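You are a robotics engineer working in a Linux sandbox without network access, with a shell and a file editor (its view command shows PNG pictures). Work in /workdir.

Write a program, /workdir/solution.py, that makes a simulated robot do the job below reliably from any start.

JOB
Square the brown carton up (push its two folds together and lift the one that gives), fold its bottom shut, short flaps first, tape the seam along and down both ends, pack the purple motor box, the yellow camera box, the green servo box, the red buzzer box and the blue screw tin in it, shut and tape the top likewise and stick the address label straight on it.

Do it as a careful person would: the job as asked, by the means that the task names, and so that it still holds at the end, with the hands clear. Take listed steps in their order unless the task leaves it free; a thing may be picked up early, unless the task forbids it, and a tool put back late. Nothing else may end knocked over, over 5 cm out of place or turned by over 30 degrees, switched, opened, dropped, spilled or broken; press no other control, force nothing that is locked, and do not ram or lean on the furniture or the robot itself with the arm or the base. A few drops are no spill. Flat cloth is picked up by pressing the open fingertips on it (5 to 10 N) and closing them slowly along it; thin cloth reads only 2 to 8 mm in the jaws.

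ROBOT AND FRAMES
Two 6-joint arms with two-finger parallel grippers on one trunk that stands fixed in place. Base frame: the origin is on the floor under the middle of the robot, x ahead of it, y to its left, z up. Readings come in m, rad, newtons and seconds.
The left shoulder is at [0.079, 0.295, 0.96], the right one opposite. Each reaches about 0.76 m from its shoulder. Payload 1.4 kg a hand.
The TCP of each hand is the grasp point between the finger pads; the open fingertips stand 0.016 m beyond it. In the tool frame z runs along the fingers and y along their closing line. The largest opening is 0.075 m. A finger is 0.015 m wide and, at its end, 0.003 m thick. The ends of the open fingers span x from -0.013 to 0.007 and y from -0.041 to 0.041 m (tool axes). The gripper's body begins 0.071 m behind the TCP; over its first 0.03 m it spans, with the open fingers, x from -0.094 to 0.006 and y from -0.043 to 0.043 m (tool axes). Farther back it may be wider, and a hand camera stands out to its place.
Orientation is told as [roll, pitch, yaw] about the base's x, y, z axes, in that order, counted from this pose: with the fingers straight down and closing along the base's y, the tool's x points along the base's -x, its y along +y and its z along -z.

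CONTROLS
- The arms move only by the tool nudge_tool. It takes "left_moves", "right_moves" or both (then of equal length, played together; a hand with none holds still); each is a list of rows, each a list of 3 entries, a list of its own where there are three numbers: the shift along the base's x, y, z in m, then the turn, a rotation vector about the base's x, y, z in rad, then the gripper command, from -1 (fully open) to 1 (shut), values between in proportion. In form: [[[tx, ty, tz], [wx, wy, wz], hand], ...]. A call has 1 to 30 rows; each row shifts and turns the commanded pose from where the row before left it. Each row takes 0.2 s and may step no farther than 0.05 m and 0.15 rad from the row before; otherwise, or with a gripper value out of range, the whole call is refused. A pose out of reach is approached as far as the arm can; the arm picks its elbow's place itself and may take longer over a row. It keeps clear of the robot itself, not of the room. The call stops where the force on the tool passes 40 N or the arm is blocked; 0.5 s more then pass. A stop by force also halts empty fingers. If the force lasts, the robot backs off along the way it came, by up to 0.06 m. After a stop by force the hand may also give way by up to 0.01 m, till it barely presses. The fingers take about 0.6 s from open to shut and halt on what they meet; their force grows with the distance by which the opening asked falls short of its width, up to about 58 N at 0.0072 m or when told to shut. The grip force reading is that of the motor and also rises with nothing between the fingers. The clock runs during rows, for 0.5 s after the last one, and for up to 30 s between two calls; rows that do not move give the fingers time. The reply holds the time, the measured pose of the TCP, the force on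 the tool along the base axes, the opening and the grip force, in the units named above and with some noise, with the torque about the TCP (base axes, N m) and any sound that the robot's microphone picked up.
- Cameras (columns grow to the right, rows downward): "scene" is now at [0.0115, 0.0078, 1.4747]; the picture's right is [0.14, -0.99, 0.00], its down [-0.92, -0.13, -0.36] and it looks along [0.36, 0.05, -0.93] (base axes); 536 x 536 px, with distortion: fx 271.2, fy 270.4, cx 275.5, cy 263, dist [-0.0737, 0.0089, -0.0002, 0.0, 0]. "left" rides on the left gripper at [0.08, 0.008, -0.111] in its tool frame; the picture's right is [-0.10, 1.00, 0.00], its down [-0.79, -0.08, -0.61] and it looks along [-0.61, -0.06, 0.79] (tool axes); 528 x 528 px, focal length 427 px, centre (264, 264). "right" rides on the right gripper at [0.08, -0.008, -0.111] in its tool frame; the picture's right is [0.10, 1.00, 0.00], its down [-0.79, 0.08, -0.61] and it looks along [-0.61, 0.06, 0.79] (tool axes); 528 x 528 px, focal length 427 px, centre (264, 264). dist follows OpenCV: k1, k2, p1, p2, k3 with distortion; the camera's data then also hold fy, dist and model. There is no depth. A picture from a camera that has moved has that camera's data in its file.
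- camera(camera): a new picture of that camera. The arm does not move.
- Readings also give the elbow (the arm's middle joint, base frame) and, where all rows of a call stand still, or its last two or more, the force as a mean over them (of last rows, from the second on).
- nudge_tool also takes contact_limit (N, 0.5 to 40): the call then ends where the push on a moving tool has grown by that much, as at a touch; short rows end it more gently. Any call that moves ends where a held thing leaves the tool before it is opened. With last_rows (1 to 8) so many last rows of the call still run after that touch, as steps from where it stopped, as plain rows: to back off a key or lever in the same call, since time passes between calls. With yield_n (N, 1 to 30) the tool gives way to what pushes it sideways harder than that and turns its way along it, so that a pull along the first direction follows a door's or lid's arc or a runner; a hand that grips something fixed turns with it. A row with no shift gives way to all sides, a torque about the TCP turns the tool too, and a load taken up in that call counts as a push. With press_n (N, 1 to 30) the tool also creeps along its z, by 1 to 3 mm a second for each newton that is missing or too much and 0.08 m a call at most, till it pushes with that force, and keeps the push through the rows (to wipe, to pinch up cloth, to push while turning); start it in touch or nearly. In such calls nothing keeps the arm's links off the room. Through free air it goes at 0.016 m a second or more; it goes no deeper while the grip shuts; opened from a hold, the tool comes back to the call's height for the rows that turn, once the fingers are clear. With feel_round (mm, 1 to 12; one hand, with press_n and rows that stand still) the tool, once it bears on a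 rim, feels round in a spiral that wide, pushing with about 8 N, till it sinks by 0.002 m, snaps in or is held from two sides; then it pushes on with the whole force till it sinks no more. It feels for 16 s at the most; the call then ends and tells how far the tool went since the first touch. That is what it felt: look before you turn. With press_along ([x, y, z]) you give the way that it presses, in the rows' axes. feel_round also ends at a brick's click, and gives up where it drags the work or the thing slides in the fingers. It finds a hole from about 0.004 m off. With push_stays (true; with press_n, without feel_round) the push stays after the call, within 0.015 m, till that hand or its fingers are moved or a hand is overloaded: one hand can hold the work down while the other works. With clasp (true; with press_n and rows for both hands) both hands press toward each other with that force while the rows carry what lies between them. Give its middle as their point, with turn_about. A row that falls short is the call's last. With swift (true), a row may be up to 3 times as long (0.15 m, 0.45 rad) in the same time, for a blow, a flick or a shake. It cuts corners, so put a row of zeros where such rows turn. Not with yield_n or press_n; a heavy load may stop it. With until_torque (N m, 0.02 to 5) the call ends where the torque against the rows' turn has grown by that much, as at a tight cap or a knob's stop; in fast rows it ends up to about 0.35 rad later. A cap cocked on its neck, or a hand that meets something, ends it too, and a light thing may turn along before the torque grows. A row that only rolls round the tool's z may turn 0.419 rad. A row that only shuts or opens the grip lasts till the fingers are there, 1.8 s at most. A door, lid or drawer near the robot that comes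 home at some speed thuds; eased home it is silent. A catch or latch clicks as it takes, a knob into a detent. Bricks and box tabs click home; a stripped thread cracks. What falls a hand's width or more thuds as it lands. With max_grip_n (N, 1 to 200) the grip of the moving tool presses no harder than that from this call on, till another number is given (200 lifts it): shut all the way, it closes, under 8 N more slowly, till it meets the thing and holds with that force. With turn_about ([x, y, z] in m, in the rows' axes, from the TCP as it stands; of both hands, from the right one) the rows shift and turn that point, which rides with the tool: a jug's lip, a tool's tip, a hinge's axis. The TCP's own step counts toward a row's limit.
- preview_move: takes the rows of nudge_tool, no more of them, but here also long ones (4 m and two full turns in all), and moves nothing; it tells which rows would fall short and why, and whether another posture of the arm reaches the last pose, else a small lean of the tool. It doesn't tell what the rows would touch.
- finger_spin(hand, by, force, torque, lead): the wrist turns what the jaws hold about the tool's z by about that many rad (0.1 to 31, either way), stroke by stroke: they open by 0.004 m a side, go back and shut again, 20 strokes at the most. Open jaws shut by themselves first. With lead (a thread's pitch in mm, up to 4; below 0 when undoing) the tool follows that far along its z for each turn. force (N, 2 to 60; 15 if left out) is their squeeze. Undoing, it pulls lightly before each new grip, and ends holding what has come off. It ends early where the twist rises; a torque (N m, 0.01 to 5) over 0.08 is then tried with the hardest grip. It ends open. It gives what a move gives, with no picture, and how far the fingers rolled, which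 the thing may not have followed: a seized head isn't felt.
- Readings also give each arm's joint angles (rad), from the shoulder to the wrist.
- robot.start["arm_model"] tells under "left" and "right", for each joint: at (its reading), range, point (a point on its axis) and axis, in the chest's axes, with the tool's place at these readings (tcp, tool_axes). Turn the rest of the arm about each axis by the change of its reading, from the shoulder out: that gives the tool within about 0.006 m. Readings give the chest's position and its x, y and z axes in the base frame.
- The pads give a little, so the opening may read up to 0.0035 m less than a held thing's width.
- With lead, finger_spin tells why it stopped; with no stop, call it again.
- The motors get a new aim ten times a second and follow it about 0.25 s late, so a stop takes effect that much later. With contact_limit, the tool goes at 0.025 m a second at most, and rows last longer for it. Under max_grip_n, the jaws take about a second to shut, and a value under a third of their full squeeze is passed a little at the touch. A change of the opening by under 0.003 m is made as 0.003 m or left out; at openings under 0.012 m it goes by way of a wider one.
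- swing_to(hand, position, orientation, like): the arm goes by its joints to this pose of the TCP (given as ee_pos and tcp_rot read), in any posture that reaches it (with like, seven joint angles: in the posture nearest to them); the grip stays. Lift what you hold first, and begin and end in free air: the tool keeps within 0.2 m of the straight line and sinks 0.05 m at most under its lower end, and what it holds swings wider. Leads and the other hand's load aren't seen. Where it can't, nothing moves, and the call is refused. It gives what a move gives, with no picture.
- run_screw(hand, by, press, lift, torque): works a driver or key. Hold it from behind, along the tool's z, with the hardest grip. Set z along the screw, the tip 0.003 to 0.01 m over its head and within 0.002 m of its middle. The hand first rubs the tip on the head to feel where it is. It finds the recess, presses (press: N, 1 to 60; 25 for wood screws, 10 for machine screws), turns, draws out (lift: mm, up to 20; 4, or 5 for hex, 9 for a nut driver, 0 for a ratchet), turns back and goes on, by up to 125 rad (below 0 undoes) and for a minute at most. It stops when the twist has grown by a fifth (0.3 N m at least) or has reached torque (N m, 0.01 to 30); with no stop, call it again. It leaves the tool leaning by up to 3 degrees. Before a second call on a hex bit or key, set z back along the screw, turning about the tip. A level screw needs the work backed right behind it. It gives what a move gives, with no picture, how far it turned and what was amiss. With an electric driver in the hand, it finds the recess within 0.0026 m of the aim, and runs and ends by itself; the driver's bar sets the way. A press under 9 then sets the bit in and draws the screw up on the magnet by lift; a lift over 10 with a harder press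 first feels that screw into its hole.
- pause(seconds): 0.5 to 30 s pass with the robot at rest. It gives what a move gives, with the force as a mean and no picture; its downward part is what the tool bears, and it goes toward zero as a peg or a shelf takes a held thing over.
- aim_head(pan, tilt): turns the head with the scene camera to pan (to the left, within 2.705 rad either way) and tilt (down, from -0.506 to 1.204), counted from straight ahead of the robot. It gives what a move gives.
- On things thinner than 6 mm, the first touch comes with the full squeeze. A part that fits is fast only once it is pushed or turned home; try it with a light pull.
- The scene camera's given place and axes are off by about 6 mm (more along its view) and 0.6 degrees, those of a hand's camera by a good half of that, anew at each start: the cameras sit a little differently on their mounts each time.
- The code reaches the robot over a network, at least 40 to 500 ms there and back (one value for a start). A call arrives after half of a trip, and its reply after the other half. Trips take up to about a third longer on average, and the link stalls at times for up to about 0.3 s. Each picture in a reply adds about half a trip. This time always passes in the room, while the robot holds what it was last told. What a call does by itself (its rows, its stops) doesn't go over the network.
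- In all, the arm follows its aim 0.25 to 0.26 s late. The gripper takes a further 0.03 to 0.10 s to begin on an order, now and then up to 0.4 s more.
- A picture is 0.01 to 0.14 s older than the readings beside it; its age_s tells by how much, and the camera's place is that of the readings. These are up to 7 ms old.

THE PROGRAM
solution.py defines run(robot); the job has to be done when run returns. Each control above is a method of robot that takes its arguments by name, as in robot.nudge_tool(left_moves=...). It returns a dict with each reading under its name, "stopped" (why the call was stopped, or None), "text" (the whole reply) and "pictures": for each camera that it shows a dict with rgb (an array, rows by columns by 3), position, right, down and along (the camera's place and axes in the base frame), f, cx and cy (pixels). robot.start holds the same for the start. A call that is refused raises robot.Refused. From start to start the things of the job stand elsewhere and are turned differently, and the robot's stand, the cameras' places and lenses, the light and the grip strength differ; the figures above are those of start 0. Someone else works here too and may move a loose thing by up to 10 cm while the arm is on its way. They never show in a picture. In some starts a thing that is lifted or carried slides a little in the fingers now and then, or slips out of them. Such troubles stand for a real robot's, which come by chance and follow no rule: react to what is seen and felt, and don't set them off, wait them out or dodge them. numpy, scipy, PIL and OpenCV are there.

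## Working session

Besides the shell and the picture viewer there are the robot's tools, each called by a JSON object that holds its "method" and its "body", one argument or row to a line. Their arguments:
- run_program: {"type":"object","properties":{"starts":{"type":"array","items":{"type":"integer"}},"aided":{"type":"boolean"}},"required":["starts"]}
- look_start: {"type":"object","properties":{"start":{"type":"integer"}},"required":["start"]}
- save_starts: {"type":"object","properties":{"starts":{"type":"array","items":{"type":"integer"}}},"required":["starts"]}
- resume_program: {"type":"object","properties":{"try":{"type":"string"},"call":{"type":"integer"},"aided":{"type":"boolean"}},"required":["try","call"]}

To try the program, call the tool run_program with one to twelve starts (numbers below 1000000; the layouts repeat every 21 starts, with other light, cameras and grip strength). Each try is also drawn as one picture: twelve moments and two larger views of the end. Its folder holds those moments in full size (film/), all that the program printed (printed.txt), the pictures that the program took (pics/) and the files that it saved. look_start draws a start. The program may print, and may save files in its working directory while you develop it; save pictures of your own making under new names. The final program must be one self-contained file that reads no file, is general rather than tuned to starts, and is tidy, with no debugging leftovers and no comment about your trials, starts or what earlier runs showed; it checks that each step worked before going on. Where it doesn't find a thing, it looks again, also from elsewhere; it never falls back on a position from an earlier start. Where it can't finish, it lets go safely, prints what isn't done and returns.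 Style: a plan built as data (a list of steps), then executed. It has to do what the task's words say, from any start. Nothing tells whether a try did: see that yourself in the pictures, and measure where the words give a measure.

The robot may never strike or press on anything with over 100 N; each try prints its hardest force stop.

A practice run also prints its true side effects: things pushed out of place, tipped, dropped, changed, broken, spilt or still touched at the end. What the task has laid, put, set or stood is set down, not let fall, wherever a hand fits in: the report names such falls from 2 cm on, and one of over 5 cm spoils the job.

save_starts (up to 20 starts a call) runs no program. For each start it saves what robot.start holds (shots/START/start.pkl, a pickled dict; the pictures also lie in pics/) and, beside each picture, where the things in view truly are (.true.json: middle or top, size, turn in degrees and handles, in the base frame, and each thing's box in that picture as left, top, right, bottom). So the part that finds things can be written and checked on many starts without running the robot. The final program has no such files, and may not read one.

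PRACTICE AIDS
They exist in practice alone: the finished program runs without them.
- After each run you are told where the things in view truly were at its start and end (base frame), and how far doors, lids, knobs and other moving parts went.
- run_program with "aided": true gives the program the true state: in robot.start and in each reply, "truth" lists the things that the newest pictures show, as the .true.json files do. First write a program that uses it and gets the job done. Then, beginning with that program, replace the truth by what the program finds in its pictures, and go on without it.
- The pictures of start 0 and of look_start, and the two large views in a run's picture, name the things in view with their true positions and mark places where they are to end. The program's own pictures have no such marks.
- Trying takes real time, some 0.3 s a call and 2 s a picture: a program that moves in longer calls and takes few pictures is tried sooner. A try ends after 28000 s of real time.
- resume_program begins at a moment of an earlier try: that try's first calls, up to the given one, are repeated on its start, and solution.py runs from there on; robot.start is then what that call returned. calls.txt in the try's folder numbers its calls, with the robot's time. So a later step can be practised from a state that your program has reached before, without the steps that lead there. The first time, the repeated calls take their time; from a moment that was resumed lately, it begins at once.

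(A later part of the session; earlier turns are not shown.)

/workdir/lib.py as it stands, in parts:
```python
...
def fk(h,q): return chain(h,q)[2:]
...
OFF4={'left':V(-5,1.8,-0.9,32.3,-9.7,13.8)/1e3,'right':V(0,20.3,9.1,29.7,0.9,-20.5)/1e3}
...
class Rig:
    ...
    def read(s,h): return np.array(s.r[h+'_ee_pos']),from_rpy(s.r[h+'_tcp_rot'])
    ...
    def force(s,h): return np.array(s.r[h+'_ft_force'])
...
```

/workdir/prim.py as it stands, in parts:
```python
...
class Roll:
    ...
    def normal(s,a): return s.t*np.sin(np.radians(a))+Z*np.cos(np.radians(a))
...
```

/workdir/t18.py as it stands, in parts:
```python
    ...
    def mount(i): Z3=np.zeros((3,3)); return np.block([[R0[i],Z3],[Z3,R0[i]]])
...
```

```bash
mkdir -p /workdir/src; cd /workdir/src; cat > a_geometry.py <<'E'
"""Square up, tape, pack, shut and label a carton with two arms.

The program first calibrates arms and cameras against the things on the table, then works through PLAN (at the end
of the file). Things are found by fitting their outlines in the pictures, hand poses are picked by a search over
reach and clearance, and every step is checked before the next one begins.

Lengths are in m, angles of things in degrees, joint angles in rad. A pose is (position, rotation matrix); a
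waypoint may carry the opening of the jaws as a third entry.
"""
import itertools
from collections import namedtuple

import cv2
import numpy as np
from scipy.spatial.transform import Rotation

X, Y, Z = np.eye(3)
TABLE = 0.74
SIDE = {'left': 1, 'right': -1}
OTHER = {'left': 'right', 'right': 'left'}

Box = namedtuple('Box', 'centre axes half')


class Trouble(Exception):
    """A step did not work out."""


def require(condition, message):
    if not condition:
        raise Trouble(message)


# ---------------------------------------------------------------------------------------------------------------------
# Geometry (all functions take stacks of vectors and matrices as well)
# ---------------------------------------------------------------------------------------------------------------------

def vec(*parts):
    return np.array(parts, float)


def norm(v):
    return np.linalg.norm(v, axis=-1)


def unit(v):
    v = np.asarray(v, float)
    return v / norm(v)[..., None]


def level(v, z=0.0):
    """The same place at another height."""
    return v * vec(1, 1, 0) + Z * z


def sin(degrees):
    return np.sin(np.radians(degrees))


def cos(degrees):
    return np.cos(np.radians(degrees))


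def tan(degrees):
    return np.tan(np.radians(degrees))


def wrap(degrees, period=360):
    return (degrees + period / 2) % period - period / 2


def times(amounts, direction):
    return np.asarray(amounts, float)[..., None] * direction


def heading(degrees):
    return times(cos(degrees), X) + times(sin(degrees), Y)


def bearing(v):
    return np.degrees(np.arctan2(v[..., 1], v[..., 0]))


def spin(rotvec):
    rotvec = np.asarray(rotvec, float)
    return Rotation.from_rotvec(rotvec.reshape(-1, 3)).as_matrix().reshape(rotvec.shape + (3,))


def unspin(R):
    return Rotation.from_matrix(R).as_rotvec()


def about(axis, degrees):
    return spin(times(np.radians(degrees), axis))


def axial(index, radians):
    """Rotation about the x, y or z axis."""
    i, j = (index + 1) % 3, (index + 2) % 3
    R = np.zeros(np.shape(radians) + (3, 3))
    R[..., index, index] = 1
    R[..., i, i] = R[..., j, j] = np.cos(radians)
    R[..., j, i] = np.sin(radians)
    R[..., i, j] = -R[..., j, i]
    return R


def yawed(degrees):
    return axial(2, np.radians(degrees))


def apply(R, v):
    return (R @ np.asarray(v, float)[..., None])[..., 0]


def tool(z, x):
    """Tool axes with the fingers along z and the camera side towards x."""
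    z, x = np.broadcast_arrays(unit(z), x)
    x = unit(x - times((x * z).sum(-1), z))
    return np.stack([x, np.cross(z, x), z], -1)


def at(point, R, spot):
    """The pose that brings a spot of the tool to a point."""
    return point - apply(R, spot), R


def shifted(pose, shift):
    return (pose[0] + shift,) + tuple(pose[1:])


def grid(*ranges):
    """All combinations of the ranges, as one array for each."""
    return np.array(list(itertools.product(*ranges)), float).T


def box_gaps(centres, radii, boxes):
    """Least distance of a set of balls (..., balls, 3) from each box."""
    gaps = []
    for centre, axes, half in boxes:
        d = np.abs((centres - centre) @ axes) - half
        gaps.append((norm(np.maximum(d, 0)) + np.minimum(d.max(-1), 0) - radii).min(-1))
    return np.stack(gaps, -1)

E
cat > b_arms.py <<'E'

# ---------------------------------------------------------------------------------------------------------------------
# The arms: kinematics with their errors, a ball model for clearances, and routes
# ---------------------------------------------------------------------------------------------------------------------

DOWN = np.diag([-1.0, 1.0, -1.0])
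FLANGE = np.array([[0, 0, 1.0], [0, 1, 0], [-1, 0, 0]])
JOINT_LOW = vec(-2.583, -1.536, 0.035, -1.536, 0.035, -2.059)
JOINT_HIGH = vec(3.019, 2.059, 3.054, 1.536, 3.107, 2.059)
JOINT_LEVER = vec(0.45, 0.4, 0.35, 0.25, 0.2, 0.12)
JOINT_GIVE = 1 / vec(400, 700, 340, 11, 11.5, 12)       # rad per N m that a joint trails its command
JOINT_SAG = vec(0, 0.75, 0.4, 8, 9, 0) / 1000           # rad per N m that the readings do not show
JOINT_PLAY = vec(0, 0, 0, 3, 3.8, 0) / 1000
UPPER_ARM, FOREARM, FOREARM_BEND = 0.264, np.hypot(0.245, 0.06), np.arctan2(0.06, 0.245)
LINK_WEIGHTS = 9.81 * vec(1.2, 0.9, 0.4, 0.4, 0.7)
OPEN = 0.075
TIP = vec(-0.003, 0, 0.016)                             # middle of the shut fingers' end


def hand_balls(opening):
    """Rows of (x, y, z, radius) in the tool frame."""
    balls = []
    profile = ((0.012, -0.009, 0.003), (0, -0.018, 0.005), (-0.015, -0.032, 0.007), (-0.03, -0.046, 0.008),
               (-0.045, -0.062, 0.009), (-0.062, -0.083, 0.011))
    for side, (z, back, r) in itertools.product((-1, 1), profile):
        for x in np.linspace(back, 0.006 - r, 2 + int(-back / 0.025)):
            balls.append((x, side * (opening / 2 + 0.9 * r), z, r + 0.001))
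    balls += [(x, y, -0.086, 0.016) for x in (-0.079, -0.044, -0.009) for y in (-0.028, 0, 0.028)]
    balls += [(-0.044, 0, z, 0.031) for z in (-0.12, -0.15, -0.18)]
    balls += [(x, 0, -0.128, 0.007) for x in (0, 0.02, 0.04, 0.06)] + [(0.088, 0, -0.122, 0.021)]
    return np.array(balls)


class Arm:
    """One arm. Its errors are: shift and turn of its foot, joint offsets, extra sag, and its camera's mount."""

    ERROR_SPREAD = np.r_[[6] * 3, [10] * 3, [40] * 6, 1e-3, 1, 1, 3, 4, 3, [3] * 3, [5] * 3] / 1000

    def __init__(self, name):
        self.name, self.side = name, SIDE[name]
        self.home = vec(0.06, 0.3 * self.side, 0.96)
        self.payload = (0.0, np.zeros(3))               # weight in N and its place in the tool frame
        self.set_errors(np.zeros(24))

    def set_errors(self, errors):
        self.errors = errors
        self.foot, self.stand = self.home + errors[:3], spin(errors[3:6])
        self.offsets, self.sag, self.mount = errors[6:12], JOINT_SAG + errors[12:18], errors[18:]

    def joints(self, p, R):
        """Joint angles for a pose; NaN where it is out of reach."""
        p, R = (p - self.foot) @ self.stand, self.stand.T @ R
        wrist = p - 0.1663 * R[..., 2] - 0.044 * R[..., 0]
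        azimuth = np.arctan2(wrist[..., 1], wrist[..., 0])
        M = axial(2, -azimuth) @ R @ FLANGE.T
        pitch, roll = np.arctan2(-M[..., 2, 0], M[..., 0, 0]), np.arctan2(-M[..., 1, 2], M[..., 1, 1])
        yaw = np.arcsin(np.clip(M[..., 1, 0], -1, 1))
        r = norm(wrist[..., :2]) - 0.02 - 0.074 * np.cos(pitch)
        z = wrist[..., 2] + 0.074 * np.sin(pitch)
        c = (r * r + z * z - UPPER_ARM ** 2 - FOREARM ** 2) / (2 * UPPER_ARM * FOREARM)
        bend = np.arccos(np.where(np.abs(c) <= 1, c, np.nan))
        lift = np.arctan2(r, z) - np.arctan2(FOREARM * np.sin(bend), UPPER_ARM + FOREARM * np.cos(bend))
        elbow = bend + FOREARM_BEND
        return np.stack([-self.side * azimuth, lift, elbow, pitch - lift - elbow + np.pi / 2,
                         np.pi / 2 + self.side * yaw, -self.side * roll], -1)

    def chain(self, q):
        """A point on each joint axis, the axes, and the tool's pose."""
        s = self.side
        R1 = self.stand @ axial(2, -s * q[..., 0])
        R2 = R1 @ axial(1, q[..., 1])
        R3 = R2 @ axial(1, q[..., 2] - np.pi / 2)
        R4 = R3 @ axial(1, q[..., 3])
        R6 = R4 @ axial(2, s * (q[..., 4] - np.pi / 2)) @ axial(0, -s * q[..., 5])
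        shoulder = self.foot + 0.02 * R1[..., 0]
        elbow = shoulder + UPPER_ARM * R2[..., 2]
        wrist = elbow + R3 @ vec(0.245, 0, 0.06)
        knuckle = wrist + 0.074 * R4[..., 0]
        points = np.stack([0 * shoulder + self.foot, shoulder, elbow, wrist, knuckle, knuckle], -2)
        axes = np.stack([-s * R1[..., 2], R1[..., 1], R1[..., 1], R1[..., 1], s * R4[..., 2], -s * R6[..., 0]], -2)
        return points, axes, knuckle + R6 @ vec(0.1663, 0, -0.044), R6 @ FLANGE

    def pose(self, q):
        return self.chain(q)[2:]

    @staticmethod
    def margin(q):
        """How far (rad) a posture is from the nearest joint limit or from the stretched elbow."""
        room = np.minimum(np.minimum(q - JOINT_LOW, JOINT_HIGH - q).min(-1), q[..., 2] - FOREARM_BEND - 0.2)
        return np.nan_to_num(room, nan=-9.0)

    def reach(self, pose):
        return self.margin(self.joints(*pose[:2]))

    def torques(self, q, spot, force):
        """Joint torques from a force on a spot of the tool."""
        points, axes, p, R = self.chain(q)
        return (np.cross(p + R @ spot - points, force) * axes).sum(-1)

    def slack(self, q):
        """True joint angles minus their readings."""
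        points, axes, p, R = self.chain(q)
        places = np.array([points[1:3].mean(0), points[2:4].mean(0), points[3], points[4],
                           p + R @ vec(-0.044, 0, -0.12), p + R @ self.payload[1]])
        weights = times(np.r_[LINK_WEIGHTS, self.payload[0]], -Z)
        moments = np.cross(places - points[:, None], weights)
        load = (np.einsum('jlk,jk->jl', moments, axes) * np.triu(np.ones((6, 6)), -1)).sum(1)
        return self.offsets + self.sag * load + JOINT_PLAY * np.tanh(load / 0.05)

    def carried(self, pose, q, change):
        """Where a pose that rides with the tool goes when the joints change."""
        (p0, R0), (p1, R1) = self.pose(q), self.pose(q + change)
        D = R1 @ R0.T
        return p1 + D @ (pose[0] - p0), D @ pose[1]

    def true_pose(self, reading, q, noise=0.0):
        placed = self.foot + self.stand @ (reading[0] - self.home), self.stand @ reading[1]
        return self.carried(placed, q, self.slack(q) + noise)

    def reading_for(self, pose, q):
        p, R = self.carried(pose, q, -self.slack(q))
        return self.home + (p - self.foot) @ self.stand, self.stand.T @ R

    def pressing(self, pose, force, spot=TIP):
        """The command under which the tool rests at a pose while the world pushes a spot of it with a force."""
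        q = self.joints(*pose[:2])
        require(np.isfinite(q).all(), 'a pose is out of reach')
        return self.pose(q - JOINT_GIVE * self.torques(q, spot, force)) + tuple(pose[2:])

    def balls(self, q, hand):
        """Centres and radii of balls that cover the arm and the given balls of the hand."""
        points, axes, p, R = self.chain(q)
        shoulder, elbow, wrist, knuckle = (points[..., i, :] for i in range(1, 5))
        crook = elbow + 0.055 * np.cross(unit(wrist - elbow), axes[..., 2, :])
        arm = [shoulder + (elbow - shoulder) * u for u in (0.4, 0.7, 1)]
        arm += [crook + (wrist - crook) * u for u in np.linspace(0, 1, 5)]
        arm += [knuckle, knuckle + 0.055 * self.side * axes[..., 4, :]]
        centres = np.concatenate([np.stack(arm, -2), p[..., None, :] + hand[:, :3] @ np.swapaxes(R, -1, -2)], -2)
        return centres, np.r_[[0.042] * 3, [0.036] * 7, hand[:, 3]]

    def gaps(self, q, hand, boxes, other=None):
        """Clearance from each box and, last, from the balls of the other arm."""
        centres, radii = self.balls(q, hand)
        gaps = box_gaps(centres, radii, boxes)
        if other is None:
            return gaps
        squares = (centres ** 2).sum(-1)[..., None] + (other[0] ** 2).sum(-1) - 2 * centres @ other[0].T
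        apart = (np.sqrt(np.maximum(squares, 0)) - radii[:, None] - other[1]).min((-1, -2)) - 0.015
        return np.concatenate([gaps, apart[..., None]], -1)

    def route(self, start, goal, hand, boxes, other):
        """Postures that lead from start to goal past all obstacles (two random trees, then short cuts)."""
        need = np.minimum(0.03, self.gaps(np.array([start, goal]), hand, boxes, other).min(0) - 0.004)
        rng = np.random.default_rng(0)

        def free(a, b):
            between = np.linspace(a, b, 2 + int(norm((a - b) * JOINT_LEVER) / 0.012))
            return (self.gaps(between, hand, boxes, other) >= need).all()

        def grow(tree, target, stride):
            branch = tree[np.argmin(norm((np.array([b[-1] for b in tree]) - target) * JOINT_LEVER))]
            way = target - branch[-1]
            end = branch[-1] + way * min(1, stride / max(norm(way * JOINT_LEVER), 1e-9))
            if free(branch[-1], end):
                tree.append(branch + [end])
                return True
            return False

        low = np.maximum(JOINT_LOW + 0.08, np.minimum(start, goal) - 0.7)
        high = np.minimum(JOINT_HIGH - 0.04, np.maximum(start, goal) + 0.7)
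        low[2] = max(low[2], FOREARM_BEND + 0.25)
        if free(start, goal):
            return [start, goal]
        trees = [[start]], [[goal]]
        for i in range(4000):
            one, two = trees[i % 2], trees[1 - i % 2]
            if grow(one, rng.uniform(low, high), rng.choice([0.02, 0.05, 0.12])) and grow(two, one[-1][-1], 9):
                break
        else:
            raise Trouble(f'the {self.name} arm has no free way')
        path = trees[0][-1] + trees[1][-1][-2::-1]
        for _ in range(80):
            i, j = sorted(rng.integers(0, len(path) - 1, 2))
            a, b = (path[k] + (path[k + 1] - path[k]) * rng.random() for k in (i, j))
            if i < j and free(a, b):
                path = path[:i + 1] + [a, b] + path[j + 1:]
        i = 0
        while i < len(path) - 2:
            if free(path[i], path[i + 2]):
                del path[i + 1]
            else:
                i += 1
        return path

    def poses_along(self, path, step):
        """Tool poses along a path of postures, close enough to follow it."""
        poses = []
        for a, b in zip(path, path[1:]):
            for count in itertools.count(2):
                p, R = self.pose(np.linspace(a, b, count))
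                turns = unspin(R[1:] @ np.swapaxes(R[:-1], 1, 2))
                if norm(np.diff(p, axis=0)).max() <= step and norm(turns).max() <= 0.11:
                    break
            poses += list(zip(p[1:], R[1:]))
        return poses

E
cat > c_rig.py <<'E'

# ---------------------------------------------------------------------------------------------------------------------
# The robot: moves and pictures in the calibrated frame
# ---------------------------------------------------------------------------------------------------------------------

class Rig:
    """Sends moves to the robot and keeps track of what each hand was last told."""

    def __init__(self, robot):
        self.robot, self.reply, self.sounds = robot, dict(robot.start), []
        self.arms = {hand: Arm(hand) for hand in SIDE}
        self.head_mount = np.zeros(6)
        self.width = {hand: self.opening(hand) for hand in SIDE}
        self.aim, self.order = {}, {}
        for hand in SIDE:
            self.take_over(hand)

    def call(self, control, **arguments):
        reply = getattr(self.robot, control)(**arguments)
        self.reply.update(reply)
        self.sounds += [str(value) for key, value in reply.items() if 'heard' in key]
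        return reply

    def opening(self, hand):
        return self.reply[hand + '_opening']

    def read_joints(self, hand):
        return np.delete(self.reply[hand + '_joint angles'], 2)

    def read_pose(self, hand):
        turn = Rotation.from_euler('xyz', self.reply[hand + '_tcp_rot']).as_matrix()
        return np.array(self.reply[hand + '_ee_pos']), turn @ DOWN

    def joints(self, hand):
        return self.read_joints(hand) + self.arms[hand].slack(self.read_joints(hand))

    def pose(self, hand):
        return self.arms[hand].true_pose(self.read_pose(hand), self.read_joints(hand))

    def place_of(self, hand, spot=TIP):
        p, R = self.pose(hand)
        return p + R @ spot

    def take_over(self, hand):
        """After a stop the command is where the hand stands."""
        self.aim[hand], self.order[hand] = self.pose(hand), self.read_pose(hand)

    def renew_aim(self, hand):
        """After a change to the arm's model the same order means another aim."""
        self.aim[hand] = self.arms[hand].true_pose(self.order[hand], self.read_joints(hand))

    def picture(self, name):
        data = self.call('camera', camera=name)['pictures'][name]
        return self.placed(Picture(name, data, None if name == 'scene' else self.read_joints(name)))

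    def placed(self, picture, noise=0.0):
        """Gives a picture the true place of its camera."""
        (p, R), mount = picture.reading, self.head_mount
        if picture.name != 'scene':
            arm = self.arms[picture.name]
            (p, R), mount = arm.true_pose((p, R), picture.joints, noise), arm.mount
        picture.p, picture.R = p + R @ mount[:3], R @ spin(mount[3:])
        return picture

    def track(self, ways, step, turn):
        """Cuts the hands' lists of waypoints into equally many short steps."""
        now = {hand: self.aim[hand] + (self.width[hand],) for hand in ways}
        track = {hand: [] for hand in ways}
        for i in range(max(map(len, ways.values()))):
            legs = {}
            for hand, way in ways.items():
                goal, (p, R, width) = way[min(i, len(way) - 1)], now[hand]
                require(np.isfinite(goal[0]).all(), 'a pose is out of reach')
                legs[hand] = goal[0] - p, unspin(goal[1] @ R.T), goal[2] if len(goal) > 2 else width
            count = int(max(max(norm(d) / step, norm(w) / turn) for d, w, _ in legs.values()) - 1e-6) + 1
            for hand, (d, w, width) in legs.items():
                for _ in range(count):
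                    now[hand] = now[hand][0] + d / count, spin(w / count) @ now[hand][1], width
                    track[hand].append(now[hand])
        return track

    def move(self, ways, step=0.035, turn=0.12, hold=0, **options):
        """Moves one or both hands along straight lines through waypoints. Returns why it stopped short, if it did."""
        track = self.track({hand: way if isinstance(way, list) else [way] for hand, way in ways.items()}, step, turn)
        rows, orders = {hand: [] for hand in ways}, {hand: [] for hand in ways}
        for hand, arm in ((hand, self.arms[hand]) for hand in ways):
            track[hand] += track[hand][-1:] * hold
            last, order = self.aim[hand], self.order[hand]
            for goal in track[hand]:
                new = order
                if norm(goal[0] - last[0]) + np.abs(goal[1] - last[1]).max() > 1e-7:
                    q = arm.joints(*goal[:2])
                    new = arm.reading_for(goal, q if np.isfinite(q).all() else self.joints(hand))
                rows[hand].append([(new[0] - order[0]).tolist(), unspin(new[1] @ order[1].T).round(9).tolist(),
                                   float(np.clip(1 - 2 * goal[2] / OPEN, -1, 1))])
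                orders[hand].append(new)
                last, order = goal, new
        count = len(next(iter(rows.values())))
        for first in range(0, count, 30):
            end = min(first + 30, count)
            reply = self.call('nudge_tool', **{hand + '_moves': rows[hand][first:end] for hand in ways}, **options)
            short = any('out of reach' in key for key in reply)
            for hand in ways:
                self.aim[hand], self.width[hand] = track[hand][end - 1][:2], track[hand][end - 1][2]
                self.order[hand] = orders[hand][end - 1]
                if reply['stopped'] or short:
                    self.take_over(hand)
            if reply['stopped'] or short:
                return reply['stopped'] or 'out of reach'
        return None

    def nudge(self, hand, shift, **options):
        return self.move({hand: shifted(self.aim[hand], shift)}, **options)

    def jaws(self, hand, width, **options):
        self.move({hand: self.aim[hand] + (width,)}, hold=3, **options)
        return self.opening(hand)


class Servo:
    """Moves hands in short calls and learns from each by how much the soft joints leave them behind."""

    def __init__(self, rig, limit=0.025):
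        self.rig, self.limit = rig, limit
        self.lead = {hand: np.zeros(3) for hand in SIDE}
        self.miss = {hand: np.zeros(3) for hand in SIDE}

    def go(self, goals, step=0.008, **options):
        stopped = self.rig.move({hand: shifted(goal, self.lead[hand]) for hand, goal in goals.items()}, step, **options)
        for hand, goal in goals.items():
            self.miss[hand] = self.rig.pose(hand)[0] - goal[0]
            self.lead[hand] = np.clip(self.lead[hand] - 0.8 * self.miss[hand], -self.limit, self.limit)
        return stopped

    def worst(self):
        return max(norm(miss) for miss in self.miss.values())

E
cat > /workdir/t24.py <<'E'
import sys; exec(open('/workdir/src/a_geometry.py').read()+open('/workdir/src/b_arms.py').read())
import lib,plan
a=Arm('right'); a.set_errors(np.r_[vec(11.4,0.2,1.8,-6.9,-25.9,0)/1e3,lib.OFF4['right'],np.zeros(12)])
q=vec(-0.3,0.4,1.5,0.9,1.4,0.5); p,R=a.pose(q); print(p-lib.fk('right',q)[0],abs(R-lib.fk('right',q)[1]).max(),a.joints(p,R)-q,a.slack(q)-lib.OFF4['right']-lib.slack('right',q))
print(abs(a.balls(q,hand_balls(0.05))[0]-plan.balls('right',q,plan.hand_balls('right',0.05))[0][0]).max(1).round(3)[:12])
print(a.joints(np.array([p,p+1]),np.array([R,R])),a.torques(q,TIP,Z))
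E
cd /workdir; python3 t24.py
```

```text
[ 0.  0. -0.] 3.3306690738754696e-16 [ 0. -0.  0. -0.  0.  0.] [ 0.  0. -0.  0. -0.  0.]
[0.    0.    0.    0.012 0.009 0.006 0.003 0.    0.    0.    0.    0.   ]
[[-0.3     0.4     1.5     0.9     1.4     0.5   ]
 [ 0.5566     nan     nan     nan  1.7094  1.3022]] [-0.0009 -0.4046 -0.3083 -0.0566 -0.0472  0.0128]
```

```bash
cd /workdir/src; python3 - <<'E'
s=open('b_arms.py').read()
s=s.replace("crook = elbow + 0.055 * np.cross(unit(wrist - elbow), axes[..., 2, :])","crook = elbow + 0.052 * (wrist - elbow) + 0.212 * np.cross(wrist - elbow, axes[..., 2, :])")
open('b_arms.py','w').write(s)
E
cat > d_pictures.py <<'E'

# ---------------------------------------------------------------------------------------------------------------------
# Pictures, and fitting the outlines of solids to them
# ---------------------------------------------------------------------------------------------------------------------

class Picture:
    def __init__(self, name, data, joints):
        self.name, self.joints, self.rgb = name, joints, data['rgb']
        axes = Rotation.from_matrix(np.array([data['right'], data['down'], data['along']], float).T).as_matrix()
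        self.reading = self.p, self.R = np.array(data['position'], float), axes
        self.focus, self.middle = vec(data['f'], data.get('fy', data['f'])), vec(data['cx'], data['cy'])
        self.bulge = np.array(data.get('dist', [0, 0]), float)[:2]
        self.robot = None           # balls that cover the arms
        self.maps = {}

    def project(self, points):
        seen = (points - self.p) @ self.R
        x = np.clip(seen[..., :2] / np.maximum(seen[..., 2:], 0.01), -2, 2)
        r2 = (x * x).sum(-1, keepdims=True)
        return x * (1 + self.bulge[0] * r2 + self.bulge[1] * r2 * r2) * self.focus + self.middle
E
cat > ../mods.py <<'E'
import glob
def source(pattern='[a-y]_*.py'): return ''.join(open(f).read() for f in sorted(glob.glob('/workdir/src/'+pattern)))
E
cd ..; cat > collect.py <<'E'
import pickle
FIXED=[Box(vec(0.6,0,0.64),np.eye(3),vec(0.36,0.9,0.10)),Box(vec(0,0,0.79),np.eye(3),vec(0.165,0.42,0.108)),Box(vec(0,0,1.2),np.eye(3),vec(0.06,0.05,0.4)),Box(vec(0.7,0,0.9),np.eye(3),vec(0.08,0.3,0.2)),Box(vec(0.6,0,0.74),np.eye(3),vec(0.36,0.9,0.08))]
def goto(g,h,w):
    a=g.arms[h]; k=OTHER[h]; o=g.arms[k].balls(g.joints(k),hand_balls(OPEN))
    g.move({h:a.poses_along(a.route(a.joints(*g.aim[h]),a.joints(*w),hand_balls(OPEN),FIXED,o),0.035)},hold=1)
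def park(g,h): goto(g,h,(vec(0.33,0.42*SIDE[h],1.05),about(Y,-25)@DOWN))
def run(robot):
    g=Rig(robot); rng=np.random.default_rng(0); D=[]
    for h in SIDE: park(g,h)
    g.call('aim_head',pan=0,tilt=1.0)
    def look(c): p=g.picture(c); D.append((p,{h:g.read_joints(h) for h in SIDE},g.reply['truth']))
    look('scene'); T={t['name']:t for t in g.reply['truth']}
    P=[t['centre'] for n,t in T.items() if n.split()[0] in('purple','yellow','green','blue','address','red')]*2
    t=T['brown carton']; P+=[np.array(t['centre'])+yawed(t['yaw'])@vec(a,b,0) for a in(-.11,.07,.26) for b in(-.12,.12)]; P=np.array(P)
    for h in SIDE:
        a=g.arms[h]; pic=Picture(h,robot.start['pictures'][h],None); r=dict(g.reply); g.reply=dict(robot.start); p0,R0=g.read_pose(h); g.reply=r; cp,cR=R0.T@(pic.p-p0),R0.T@pic.R; n=30000
        p=rng.uniform([0.26,-0.12,0.86],[0.56,0.42,1.02],(n,3))*vec(1,SIDE[h],1); R=tool(level(rng.normal(0,0.6,(n,3)),-1),rng.normal(size=(n,3)))
        q=a.joints(p,R); ok=a.margin(q)>0.15; p,R,q=p[ok],R[ok],q[ok]
        s=(P-(p+R@cp)[:,None])@(R@cR); u=s[...,:2]/s[...,2:]; vis=(abs(u[...,0])<0.55)&(u[...,1]>-0.55)&(u[...,1]<np.where(abs(u[...,0])<0.18,0.2,-0.15))&(s[...,2]>0.1)&(s[...,2]<0.55)
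        ok=vis.sum(1)>=6; p,R,q,vis=p[ok],R[ok],q[ok],vis[ok]; ok=a.gaps(q,hand_balls(OPEN),FIXED).min(1)>0.035; p,R,q,vis=p[ok],R[ok],q[ok],vis[ok]
        W=vec(1,1,1,1,1,0.6); I=[int(vis.sum(1).argmax())]
        while len(I)<9: I.append(int((norm((q[:,None]-q[I])*W).min(1)*np.sqrt(np.minimum(vis.sum(1),10))).argmax()))
        print(h,len(q),vis.sum(1)[I])
        while I:
            i=min(I,key=lambda i:norm((q[i]-g.joints(h))*JOINT_LEVER)); I.remove(i); goto(g,h,(p[i],R[i])); look(h)
        park(g,h)
    look('scene'); pickle.dump([(p.name,dict(rgb=p.rgb,position=p.reading[0],right=p.R[:,0]*0+p.reading[1][:,0],down=p.reading[1][:,1],along=p.reading[1][:,2],f=p.focus[0],fy=p.focus[1],cx=p.middle[0],cy=p.middle[1],dist=p.bulge),j,t) for p,j,t in D],open('cal.pkl','wb'))
E
python3 -c "
import mods; open('solution.py','w').write(mods.source()+open('collect.py').read())"
```

```text
(no output)
```

{"method": "run_program", "body": {
  "starts": [1,6,9,13,16],
  "aided": true
}}

```text
start 1: the program ran to its end; ended at 125 s after 47 calls; force stops 0; side effects: none; picture: runs/085_start1/film.png
truly, at the start (base frame, m): brown carton middle [0.515, 0.135, 0.742], turned -90.0 degrees; purple motor box middle [0.43, 0.392, 0.764], turned 102.0 degrees; brown carton inside top [0.475, 0.135, 0.818], turned -90.0 degrees; yellow camera box middle [0.485, -0.185, 0.758], turned -88.0 degrees; green servo box middle [0.415, -0.188, 0.757], turned -86.0 degrees; red buzzer box middle [0.46, 0.448, 0.753], turned 3.0 degrees; blue screw tin middle [0.606, -0.158, 0.756], turned -83.0 degrees; address label middle [0.545, 0.345, 0.815], turned -90.0 degrees; red tape gun middle [0.564, -0.301, 0.769], turned 2.0 degrees; label feeder middle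 [0.571, 0.345, 0.777], turned -90.0 degrees; brown carton left bottom flap middle [0.435, 0.17, 0.748], turned to 0.0 degrees (shut 90.0, open 0.0)
truly, at the end (base frame, m): purple motor box middle [0.43, 0.392, 0.764], turned 102.0 degrees; brown carton inside top [0.475, 0.135, 0.818], turned -90.0 degrees; yellow camera box middle [0.485, -0.185, 0.758], turned -88.0 degrees; green servo box middle [0.415, -0.188, 0.757], turned -86.0 degrees; red buzzer box middle [0.46, 0.448, 0.753], turned 3.0 degrees; blue screw tin middle [0.606, -0.158, 0.756], turned -83.0 degrees; address label middle [0.545, 0.345, 0.815], turned -90.0 degrees; label feeder middle [0.571, 0.345, 0.777], turned -90.0 degrees; red tape gun middle [0.564, -0.301, 0.769], turned 2.0 degrees; brown carton left bottom flap middle [0.435, 0.17, 0.748], turned to 0.0 degrees (shut 90.0, open 0.0); brown carton front bottom flap middle [0.431, 0.135, 0.742], turned to 0.0 degrees (shut 90.0, open 0.0); brown carton left wall middle [0.515, 0.17, 0.748], turned to 2.0 degrees (shut 90.0, open 0.0)
truly, parts that move: brown carton left bottom flap turns from 90 (shut) to 0 (open) degrees: 0 at the start, 0 to 0 on the way, 0 at the end; brown carton front bottom flap turns from 90 (shut) to 0 (open) degrees: 0 at the start, 0 to 0 on the way, 0 at the end; brown carton left wall turns from 90 (shut) to 0 (open) degrees: 2 at the start, 2 to 2 on the way, 2 at the end; brown carton left top flap turns from 90 (shut) to 0 (open) degrees: 0 at the start, 0 to 0 on the way, 0 at the end; brown carton front top flap turns from 90 (shut) to 0 (open) degrees: 0 at the start, 0 to 0 on the way, 0 at the end; brown carton back bottom flap turns from 90 (shut) to 0 (open) degrees: 0 at the start, 0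 to 0 on the way, 0 at the end; brown carton back wall turns from 90 (shut) to 0 (open) degrees: 178 at the start, 178 to 178 on the way, 178 at the end; brown carton right bottom flap turns from 90 (shut) to 0 (open) degrees: -0 at the start, -0 to -0 on the way, -0 at the end
left 1232 [11  9  8  8 10  8 10 10  7]
right 1273 [11  8  9 10  8 10  7  7  8]

start 6: the program ran to its end; ended at 110 s after 46 calls; force stops 0; side effects: none; picture: runs/085_start6/film.png
truly, at the start (base frame, m): brown carton middle [0.529, 0.112, 0.742], turned -105.0 degrees; purple motor box middle [0.372, 0.34, 0.764], turned 4.0 degrees; brown carton inside top [0.491, 0.122, 0.818], turned -105.0 degrees; yellow camera box middle [0.369, -0.192, 0.758], turned -81.0 degrees; green servo box middle [0.607, -0.193, 0.757], turned -42.0 degrees; red buzzer box middle [0.363, 0.436, 0.753], turned 180.0 degrees; blue screw tin middle [0.508, -0.188, 0.756], turned -65.0 degrees; address label middle [0.471, 0.349, 0.815], turned -79.0 degrees; label feeder middle [0.496, 0.354, 0.777], turned -79.0 degrees; brown carton left bottom flap middle [0.462, 0.167, 0.748], turned to 0.0 degrees (shut 90.0, open 0.0); brown carton front bottom flap middle [0.449, 0.134, 0.742], turned to 0.0 degrees (shut 90.0, open 0.0); brown carton left wall middle [0.539, 0.146, 0.748], turned to 2.0 degrees (shut 90.0, open 0.0); brown carton left top flap middle [0.616, 0.124, 0.748], turned to 0.0 degrees (shut 90.0, open 0.0); brown carton back bottom flap middle [0.409, -0.011, 0.751], turned to 0.0 degrees (shut 90.0, open 0.0); brown carton front top flap middle [0.61, 0.09, 0.742], turned to 0.0 degrees (shut 90.0, open 0.0); brown carton back wall middle [0.49, -0.033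, 0.751], turned to 178.0 degrees (shut 90.0, open 0.0)
truly, at the end (base frame, m): purple motor box middle [0.372, 0.34, 0.764], turned 4.0 degrees; brown carton inside top [0.491, 0.122, 0.818], turned -105.0 degrees; yellow camera box middle [0.369, -0.192, 0.758], turned -81.0 degrees; green servo box middle [0.607, -0.193, 0.757], turned -42.0 degrees; red buzzer box middle [0.363, 0.436, 0.753], turned 180.0 degrees; blue screw tin middle [0.508, -0.188, 0.756], turned -65.0 degrees; address label middle [0.471, 0.349, 0.815], turned -79.0 degrees; label feeder middle [0.496, 0.354, 0.777], turned -79.0 degrees; red tape gun middle [0.578, -0.322, 0.769], turned 3.0 degrees; brown carton left bottom flap middle [0.462, 0.167, 0.748], turned to 0.0 degrees (shut 90.0, open 0.0); brown carton front bottom flap middle [0.449, 0.134, 0.742], turned to 0.0 degrees (shut 90.0, open 0.0)
truly, parts that move: brown carton left bottom flap turns from 90 (shut) to 0 (open) degrees: 0 at the start, 0 to 0 on the way, 0 at the end; brown carton front bottom flap turns from 90 (shut) to 0 (open) degrees: 0 at the start, 0 to 0 on the way, 0 at the end; brown carton left wall turns from 90 (shut) to 0 (open) degrees: 2 at the start, 2 to 2 on the way, 2 at the end; brown carton left top flap turns from 90 (shut) to 0 (open) degrees: 0 at the start, 0 to 0 on the way, 0 at the end; brown carton back bottom flap turns from 90 (shut) to 0 (open) degrees: 0 at the start, 0 to 0 on the way, 0 at the end; brown carton front top flap turns from 90 (shut) to 0 (open) degrees: 0 at the start, 0 to 0 on the way, 0 at the end; brown carton back wall turns from 90 (shut) to 0 (open) degrees: 178 at the start, 178 to 178 on the way, 178 at the end; brown carton right wall turns from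 90 (shut) to 0 (open) degrees: 2 at the start, 2 to 2 on the way, 2 at the end
left 972 [11 10  9  8  9  8  6 10  7]
right 1231 [11 10  9 10  7  7  7  8  9]

start 9: the program ran to its end; ended at 111 s after 46 calls; force stops 0; side effects: none; picture: runs/085_start9/film.png
truly, at the start (base frame, m): brown carton middle [0.435, 0.204, 0.742], turned -66.0 degrees; purple motor box middle [0.419, 0.386, 0.764], turned -52.0 degrees; brown carton inside top [0.399, 0.188, 0.818], turned -66.0 degrees; yellow camera box middle [0.61, -0.128, 0.758], turned 23.0 degrees; green servo box middle [0.35, -0.064, 0.757], turned 24.0 degrees; red buzzer box middle [0.353, 0.484, 0.753], turned 173.0 degrees; blue screw tin middle [0.511, -0.141, 0.756], turned -111.0 degrees; address label middle [0.546, 0.415, 0.815], turned -75.0 degrees; red tape gun middle [0.546, -0.264, 0.769], turned 3.0 degrees; brown carton left bottom flap middle [0.348, 0.203, 0.748], turned to 0.0 degrees (shut 90.0, open 0.0)
truly, at the end (base frame, m): brown carton middle [0.435, 0.204, 0.742], turned -66.0 degrees; purple motor box middle [0.419, 0.386, 0.764], turned -52.0 degrees; brown carton inside top [0.399, 0.188, 0.818], turned -66.0 degrees; yellow camera box middle [0.61, -0.128, 0.758], turned 23.0 degrees; green servo box middle [0.35, -0.064, 0.757], turned 24.0 degrees; red buzzer box middle [0.353, 0.484, 0.753], turned 173.0 degrees; blue screw tin middle [0.511, -0.141, 0.756], turned -111.0 degrees; address label middle [0.546, 0.415, 0.815], turned -75.0 degrees; red tape gun middle [0.546, -0.264, 0.769], turned 3.0 degrees; brown carton right bottom flap middle [0.437, 0.002, 0.744], turned to -0.0 degrees (shut 90.0, open 0.0); label feeder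 middle [0.571, 0.422, 0.777], turned -75.0 degrees; brown carton left wall middle [0.421, 0.236, 0.748], turned to 2.0 degrees (shut 90.0, open 0.0); brown carton back bottom flap middle [0.419, 0.033, 0.751], turned to 0.0 degrees (shut 90.0, open 0.0); brown carton left bottom flap middle [0.348, 0.203, 0.748], turned to 0.0 degrees (shut 90.0, open 0.0); brown carton left top flap middle [0.494, 0.268, 0.748], turned to 0.0 degrees (shut 90.0, open 0.0); brown carton front bottom flap middle [0.358, 0.17, 0.742], turned to 0.0 degrees (shut 90.0, open 0.0)
truly, parts that move: brown carton left bottom flap turns from 90 (shut) to 0 (open) degrees: 0 at the start, 0 to 0 on the way, 0 at the end; brown carton left wall turns from 90 (shut) to 0 (open) degrees: 2 at the start, 2 to 2 on the way, 2 at the end; brown carton left top flap turns from 90 (shut) to 0 (open) degrees: 0 at the start, 0 to 0 on the way, 0 at the end; brown carton front bottom flap turns from 90 (shut) to 0 (open) degrees: 0 at the start, 0 to 0 on the way, 0 at the end; brown carton front top flap turns from 90 (shut) to 0 (open) degrees: 0 at the start, 0 to 0 on the way, 0 at the end; brown carton back bottom flap turns from 90 (shut) to 0 (open) degrees: 0 at the start, 0 to 0 on the way, 0 at the end; brown carton back wall turns from 90 (shut) to 0 (open) degrees: 178 at the start, 178 to 178 on the way, 178 at the end; brown carton back top flap turns from 90 (shut) to 0 (open) degrees: 0 at the start, 0 to 0 on the way, 0 at the end
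left 1019 [11  7  8  8  8  7 10  8  8]
right 1030 [10  9  9  7  8 10  8 10  8]

start 13: the program ran to its end; ended at 93 s after 45 calls; force stops 0; side effects: none; picture: runs/085_start13/film.png
truly, at the start (base frame, m): brown carton middle [0.447, 0.064, 0.742], turned -1.0 degrees; purple motor box middle [0.41, 0.235, 0.764], turned -100.0 degrees; brown carton inside top [0.446, 0.024, 0.818], turned -1.0 degrees; yellow camera box middle [0.556, -0.156, 0.758], turned -144.0 degrees; green servo box middle [0.37, -0.131, 0.757], turned 28.0 degrees; red buzzer box middle [0.351, 0.365, 0.753], turned 135.0 degrees; blue screw tin middle [0.474, -0.138, 0.756], turned 6.0 degrees; address label middle [0.512, 0.328, 0.815], turned -98.0 degrees; brown carton left top flap middle [0.414, 0.144, 0.748], turned to 0.0 degrees (shut 90.0, open 0.0); brown carton front top flap middle [0.449, 0.147, 0.742], turned to 0.0 degrees (shut 90.0, open 0.0); brown carton left wall middle [0.412, 0.064, 0.748], turned to 2.0 degrees (shut 90.0, open 0.0); label feeder middle [0.538, 0.325, 0.777], turned -98.0 degrees; red tape gun middle [0.517, -0.306, 0.769], turned 1.0 degrees; brown carton left bottom flap middle [0.41, -0.015, 0.748], turned to 0.0 degrees (shut 90.0, open 0.0); brown carton back top flap middle [0.599, 0.144, 0.751], turned to 0.0 degrees (shut 90.0, open 0.0); brown carton front bottom flap middle [0.445, -0.02, 0.742], turned to 0.0 degrees (shut 90.0, open 0.0)
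truly, at the end (base frame, m): brown carton middle [0.447, 0.064, 0.742], turned -1.0 degrees; purple motor box middle [0.41, 0.235, 0.764], turned -100.0 degrees; brown carton inside top [0.446, 0.024, 0.818], turned -1.0 degrees; yellow camera box middle [0.556, -0.156, 0.758], turned -144.0 degrees; green servo box middle [0.37, -0.131, 0.757], turned 28.0 degrees; red buzzer box middle [0.351, 0.365, 0.753], turned 135.0 degrees; blue screw tin middle [0.474, -0.138, 0.756], turned 6.0 degrees; address label middle [0.512, 0.328, 0.815], turned -98.0 degrees; label feeder middle [0.538, 0.325, 0.777], turned -98.0 degrees; red tape gun middle [0.517, -0.306, 0.769], turned 1.0 degrees; brown carton left top flap middle [0.414, 0.144, 0.748], turned to 0.0 degrees (shut 90.0, open 0.0); brown carton front top flap middle [0.449, 0.147, 0.742], turned to 0.0 degrees (shut 90.0, open 0.0)
truly, parts that move: brown carton left top flap turns from 90 (shut) to 0 (open) degrees: 0 at the start, 0 to 0 on the way, 0 at the end; brown carton front top flap turns from 90 (shut) to 0 (open) degrees: 0 at the start, 0 to 0 on the way, 0 at the end; brown carton left wall turns from 90 (shut) to 0 (open) degrees: 2 at the start, 2 to 2 on the way, 2 at the end; brown carton left bottom flap turns from 90 (shut) to 0 (open) degrees: 0 at the start, 0 to 0 on the way, 0 at the end; brown carton back top flap turns from 90 (shut) to 0 (open) degrees: 0 at the start, 0 to 0 on the way, 0 at the end; brown carton front bottom flap turns from 90 (shut) to 0 (open) degrees: 0 at the start, 0 to 0 on the way, 0 at the end; brown carton right top flap turns from 90 (shut) to 0 (open) degrees: -0 at the start, -0 to -0 on the way, -0 at the end; brown carton back wall turns from 90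 (shut) to 0 (open) degrees: 178 at the start, 178 to 178 on the way, 178 at the end
left 1336 [11  7  8  8  9 10  8  7 10]
right 1398 [11  9  9  9  7  7  8  7  8]

start 16: the program ran to its end; ended at 104 s after 43 calls; force stops 0; side effects: none; picture: runs/085_start16/film.png
truly, at the start (base frame, m): brown carton middle [0.487, 0.057, 0.742], turned -88.0 degrees; purple motor box middle [0.42, 0.286, 0.764], turned 125.0 degrees; brown carton inside top [0.447, 0.056, 0.818], turned -88.0 degrees; yellow camera box middle [0.451, -0.23, 0.758], turned -90.0 degrees; green servo box middle [0.368, -0.249, 0.757], turned -179.0 degrees; red buzzer box middle [0.37, 0.361, 0.753], turned 6.0 degrees; blue screw tin middle [0.546, -0.227, 0.756], turned -80.0 degrees; address label middle [0.523, 0.32, 0.815], turned -66.0 degrees; brown carton left bottom flap middle [0.406, 0.09, 0.748], turned to 0.0 degrees (shut 90.0, open 0.0); brown carton front bottom flap middle [0.403, 0.055, 0.742], turned to 0.0 degrees (shut 90.0, open 0.0); brown carton left wall middle [0.486, 0.092, 0.748], turned to 2.0 degrees (shut 90.0, open 0.0); brown carton back bottom flap middle [0.407, -0.095, 0.751], turned to 0.0 degrees (shut 90.0, open 0.0); brown carton left top flap middle [0.566, 0.094, 0.748], turned to 0.0 degrees (shut 90.0, open 0.0); brown carton front top flap middle [0.571, 0.059, 0.742], turned to 0.0 degrees (shut 90.0, open 0.0); brown carton right bottom flap middle [0.412, -0.13, 0.744], turned to -0.0 degrees (shut 90.0, open 0.0); brown carton back wall middle [0.491, -0.093, 0.751], turned to 178.0 degrees (shut 90.0, open 0.0)
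truly, at the end (base frame, m): purple motor box middle [0.42, 0.286, 0.764], turned 125.0 degrees; brown carton inside top [0.447, 0.056, 0.818], turned -88.0 degrees; yellow camera box middle [0.451, -0.23, 0.758], turned -90.0 degrees; green servo box middle [0.368, -0.249, 0.757], turned -179.0 degrees; red buzzer box middle [0.37, 0.361, 0.753], turned 6.0 degrees; blue screw tin middle [0.546, -0.227, 0.756], turned -80.0 degrees; address label middle [0.523, 0.32, 0.815], turned -66.0 degrees; label feeder middle [0.547, 0.331, 0.777], turned -66.0 degrees; brown carton right bottom flap middle [0.412, -0.13, 0.744], turned to -0.0 degrees (shut 90.0, open 0.0); red tape gun middle [0.626, -0.359, 0.769], turned 8.0 degrees; brown carton back bottom flap middle [0.407, -0.095, 0.751], turned to 0.0 degrees (shut 90.0, open 0.0); brown carton right wall middle [0.492, -0.128, 0.744], turned to 2.0 degrees (shut 90.0, open 0.0)
truly, parts that move: brown carton left bottom flap turns from 90 (shut) to 0 (open) degrees: 0 at the start, 0 to 0 on the way, 0 at the end; brown carton front bottom flap turns from 90 (shut) to 0 (open) degrees: 0 at the start, 0 to 0 on the way, 0 at the end; brown carton left wall turns from 90 (shut) to 0 (open) degrees: 2 at the start, 2 to 2 on the way, 2 at the end; brown carton back bottom flap turns from 90 (shut) to 0 (open) degrees: 0 at the start, 0 to 0 on the way, 0 at the end; brown carton left top flap turns from 90 (shut) to 0 (open) degrees: 0 at the start, 0 to 0 on the way, 0 at the end; brown carton front top flap turns from 90 (shut) to 0 (open) degrees: 0 at the start, 0 to 0 on the way, 0 at the end; brown carton right bottom flap turns from 90 (shut) to 0 (open) degrees: -0 at the start, -0 to -0 on the way, -0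 at the end; brown carton back wall turns from 90 (shut) to 0 (open) degrees: 178 at the start, 178 to 178 on the way, 178 at the end
left 954 [11  8  8  9  7 10 10  8  7]
right 1286 [11  9  8  8  7  8  9  8  7]
```

```bash
cd /workdir
python3 - <<'E'
import pickle,cv2,numpy as np
ims=[]
for s,I in((1,(0,1,4,11,15)),(6,(0,2,6,12,16)),(13,(0,3,7,13,17))):
    D=pickle.load(open(f'runs/085_start{s}/cal.pkl','rb'))
    ims.append(np.hstack([cv2.resize(D[i][1]['rgb'][...,::-1],(380,380),interpolation=cv2.INTER_AREA) for i in I]))
cv2.imwrite('v/a.png',np.vstack(ims))
print([t for t in D[0][3] if 'gun' in t['name'] or 'leaf' in t['name'] or 'feeder' in t['name']])
E
```

```text
[{'name': 'label feeder', 'centre': [0.538, 0.325, 0.777], 'size': [0.12, 0.118, 0.075], 'yaw': -98.0, 'tilt': 0, 'foot_top_z': [0.74, 0.815]}, {'name': 'red tape gun', 'centre': [0.517, -0.306, 0.769], 'size': [0.307, 0.125, 0.058], 'yaw': 1.0, 'tilt': 0, 'foot_top_z': [0.74, 0.798], 'handles': [[0.424, -0.325, 0.769]]}]
```

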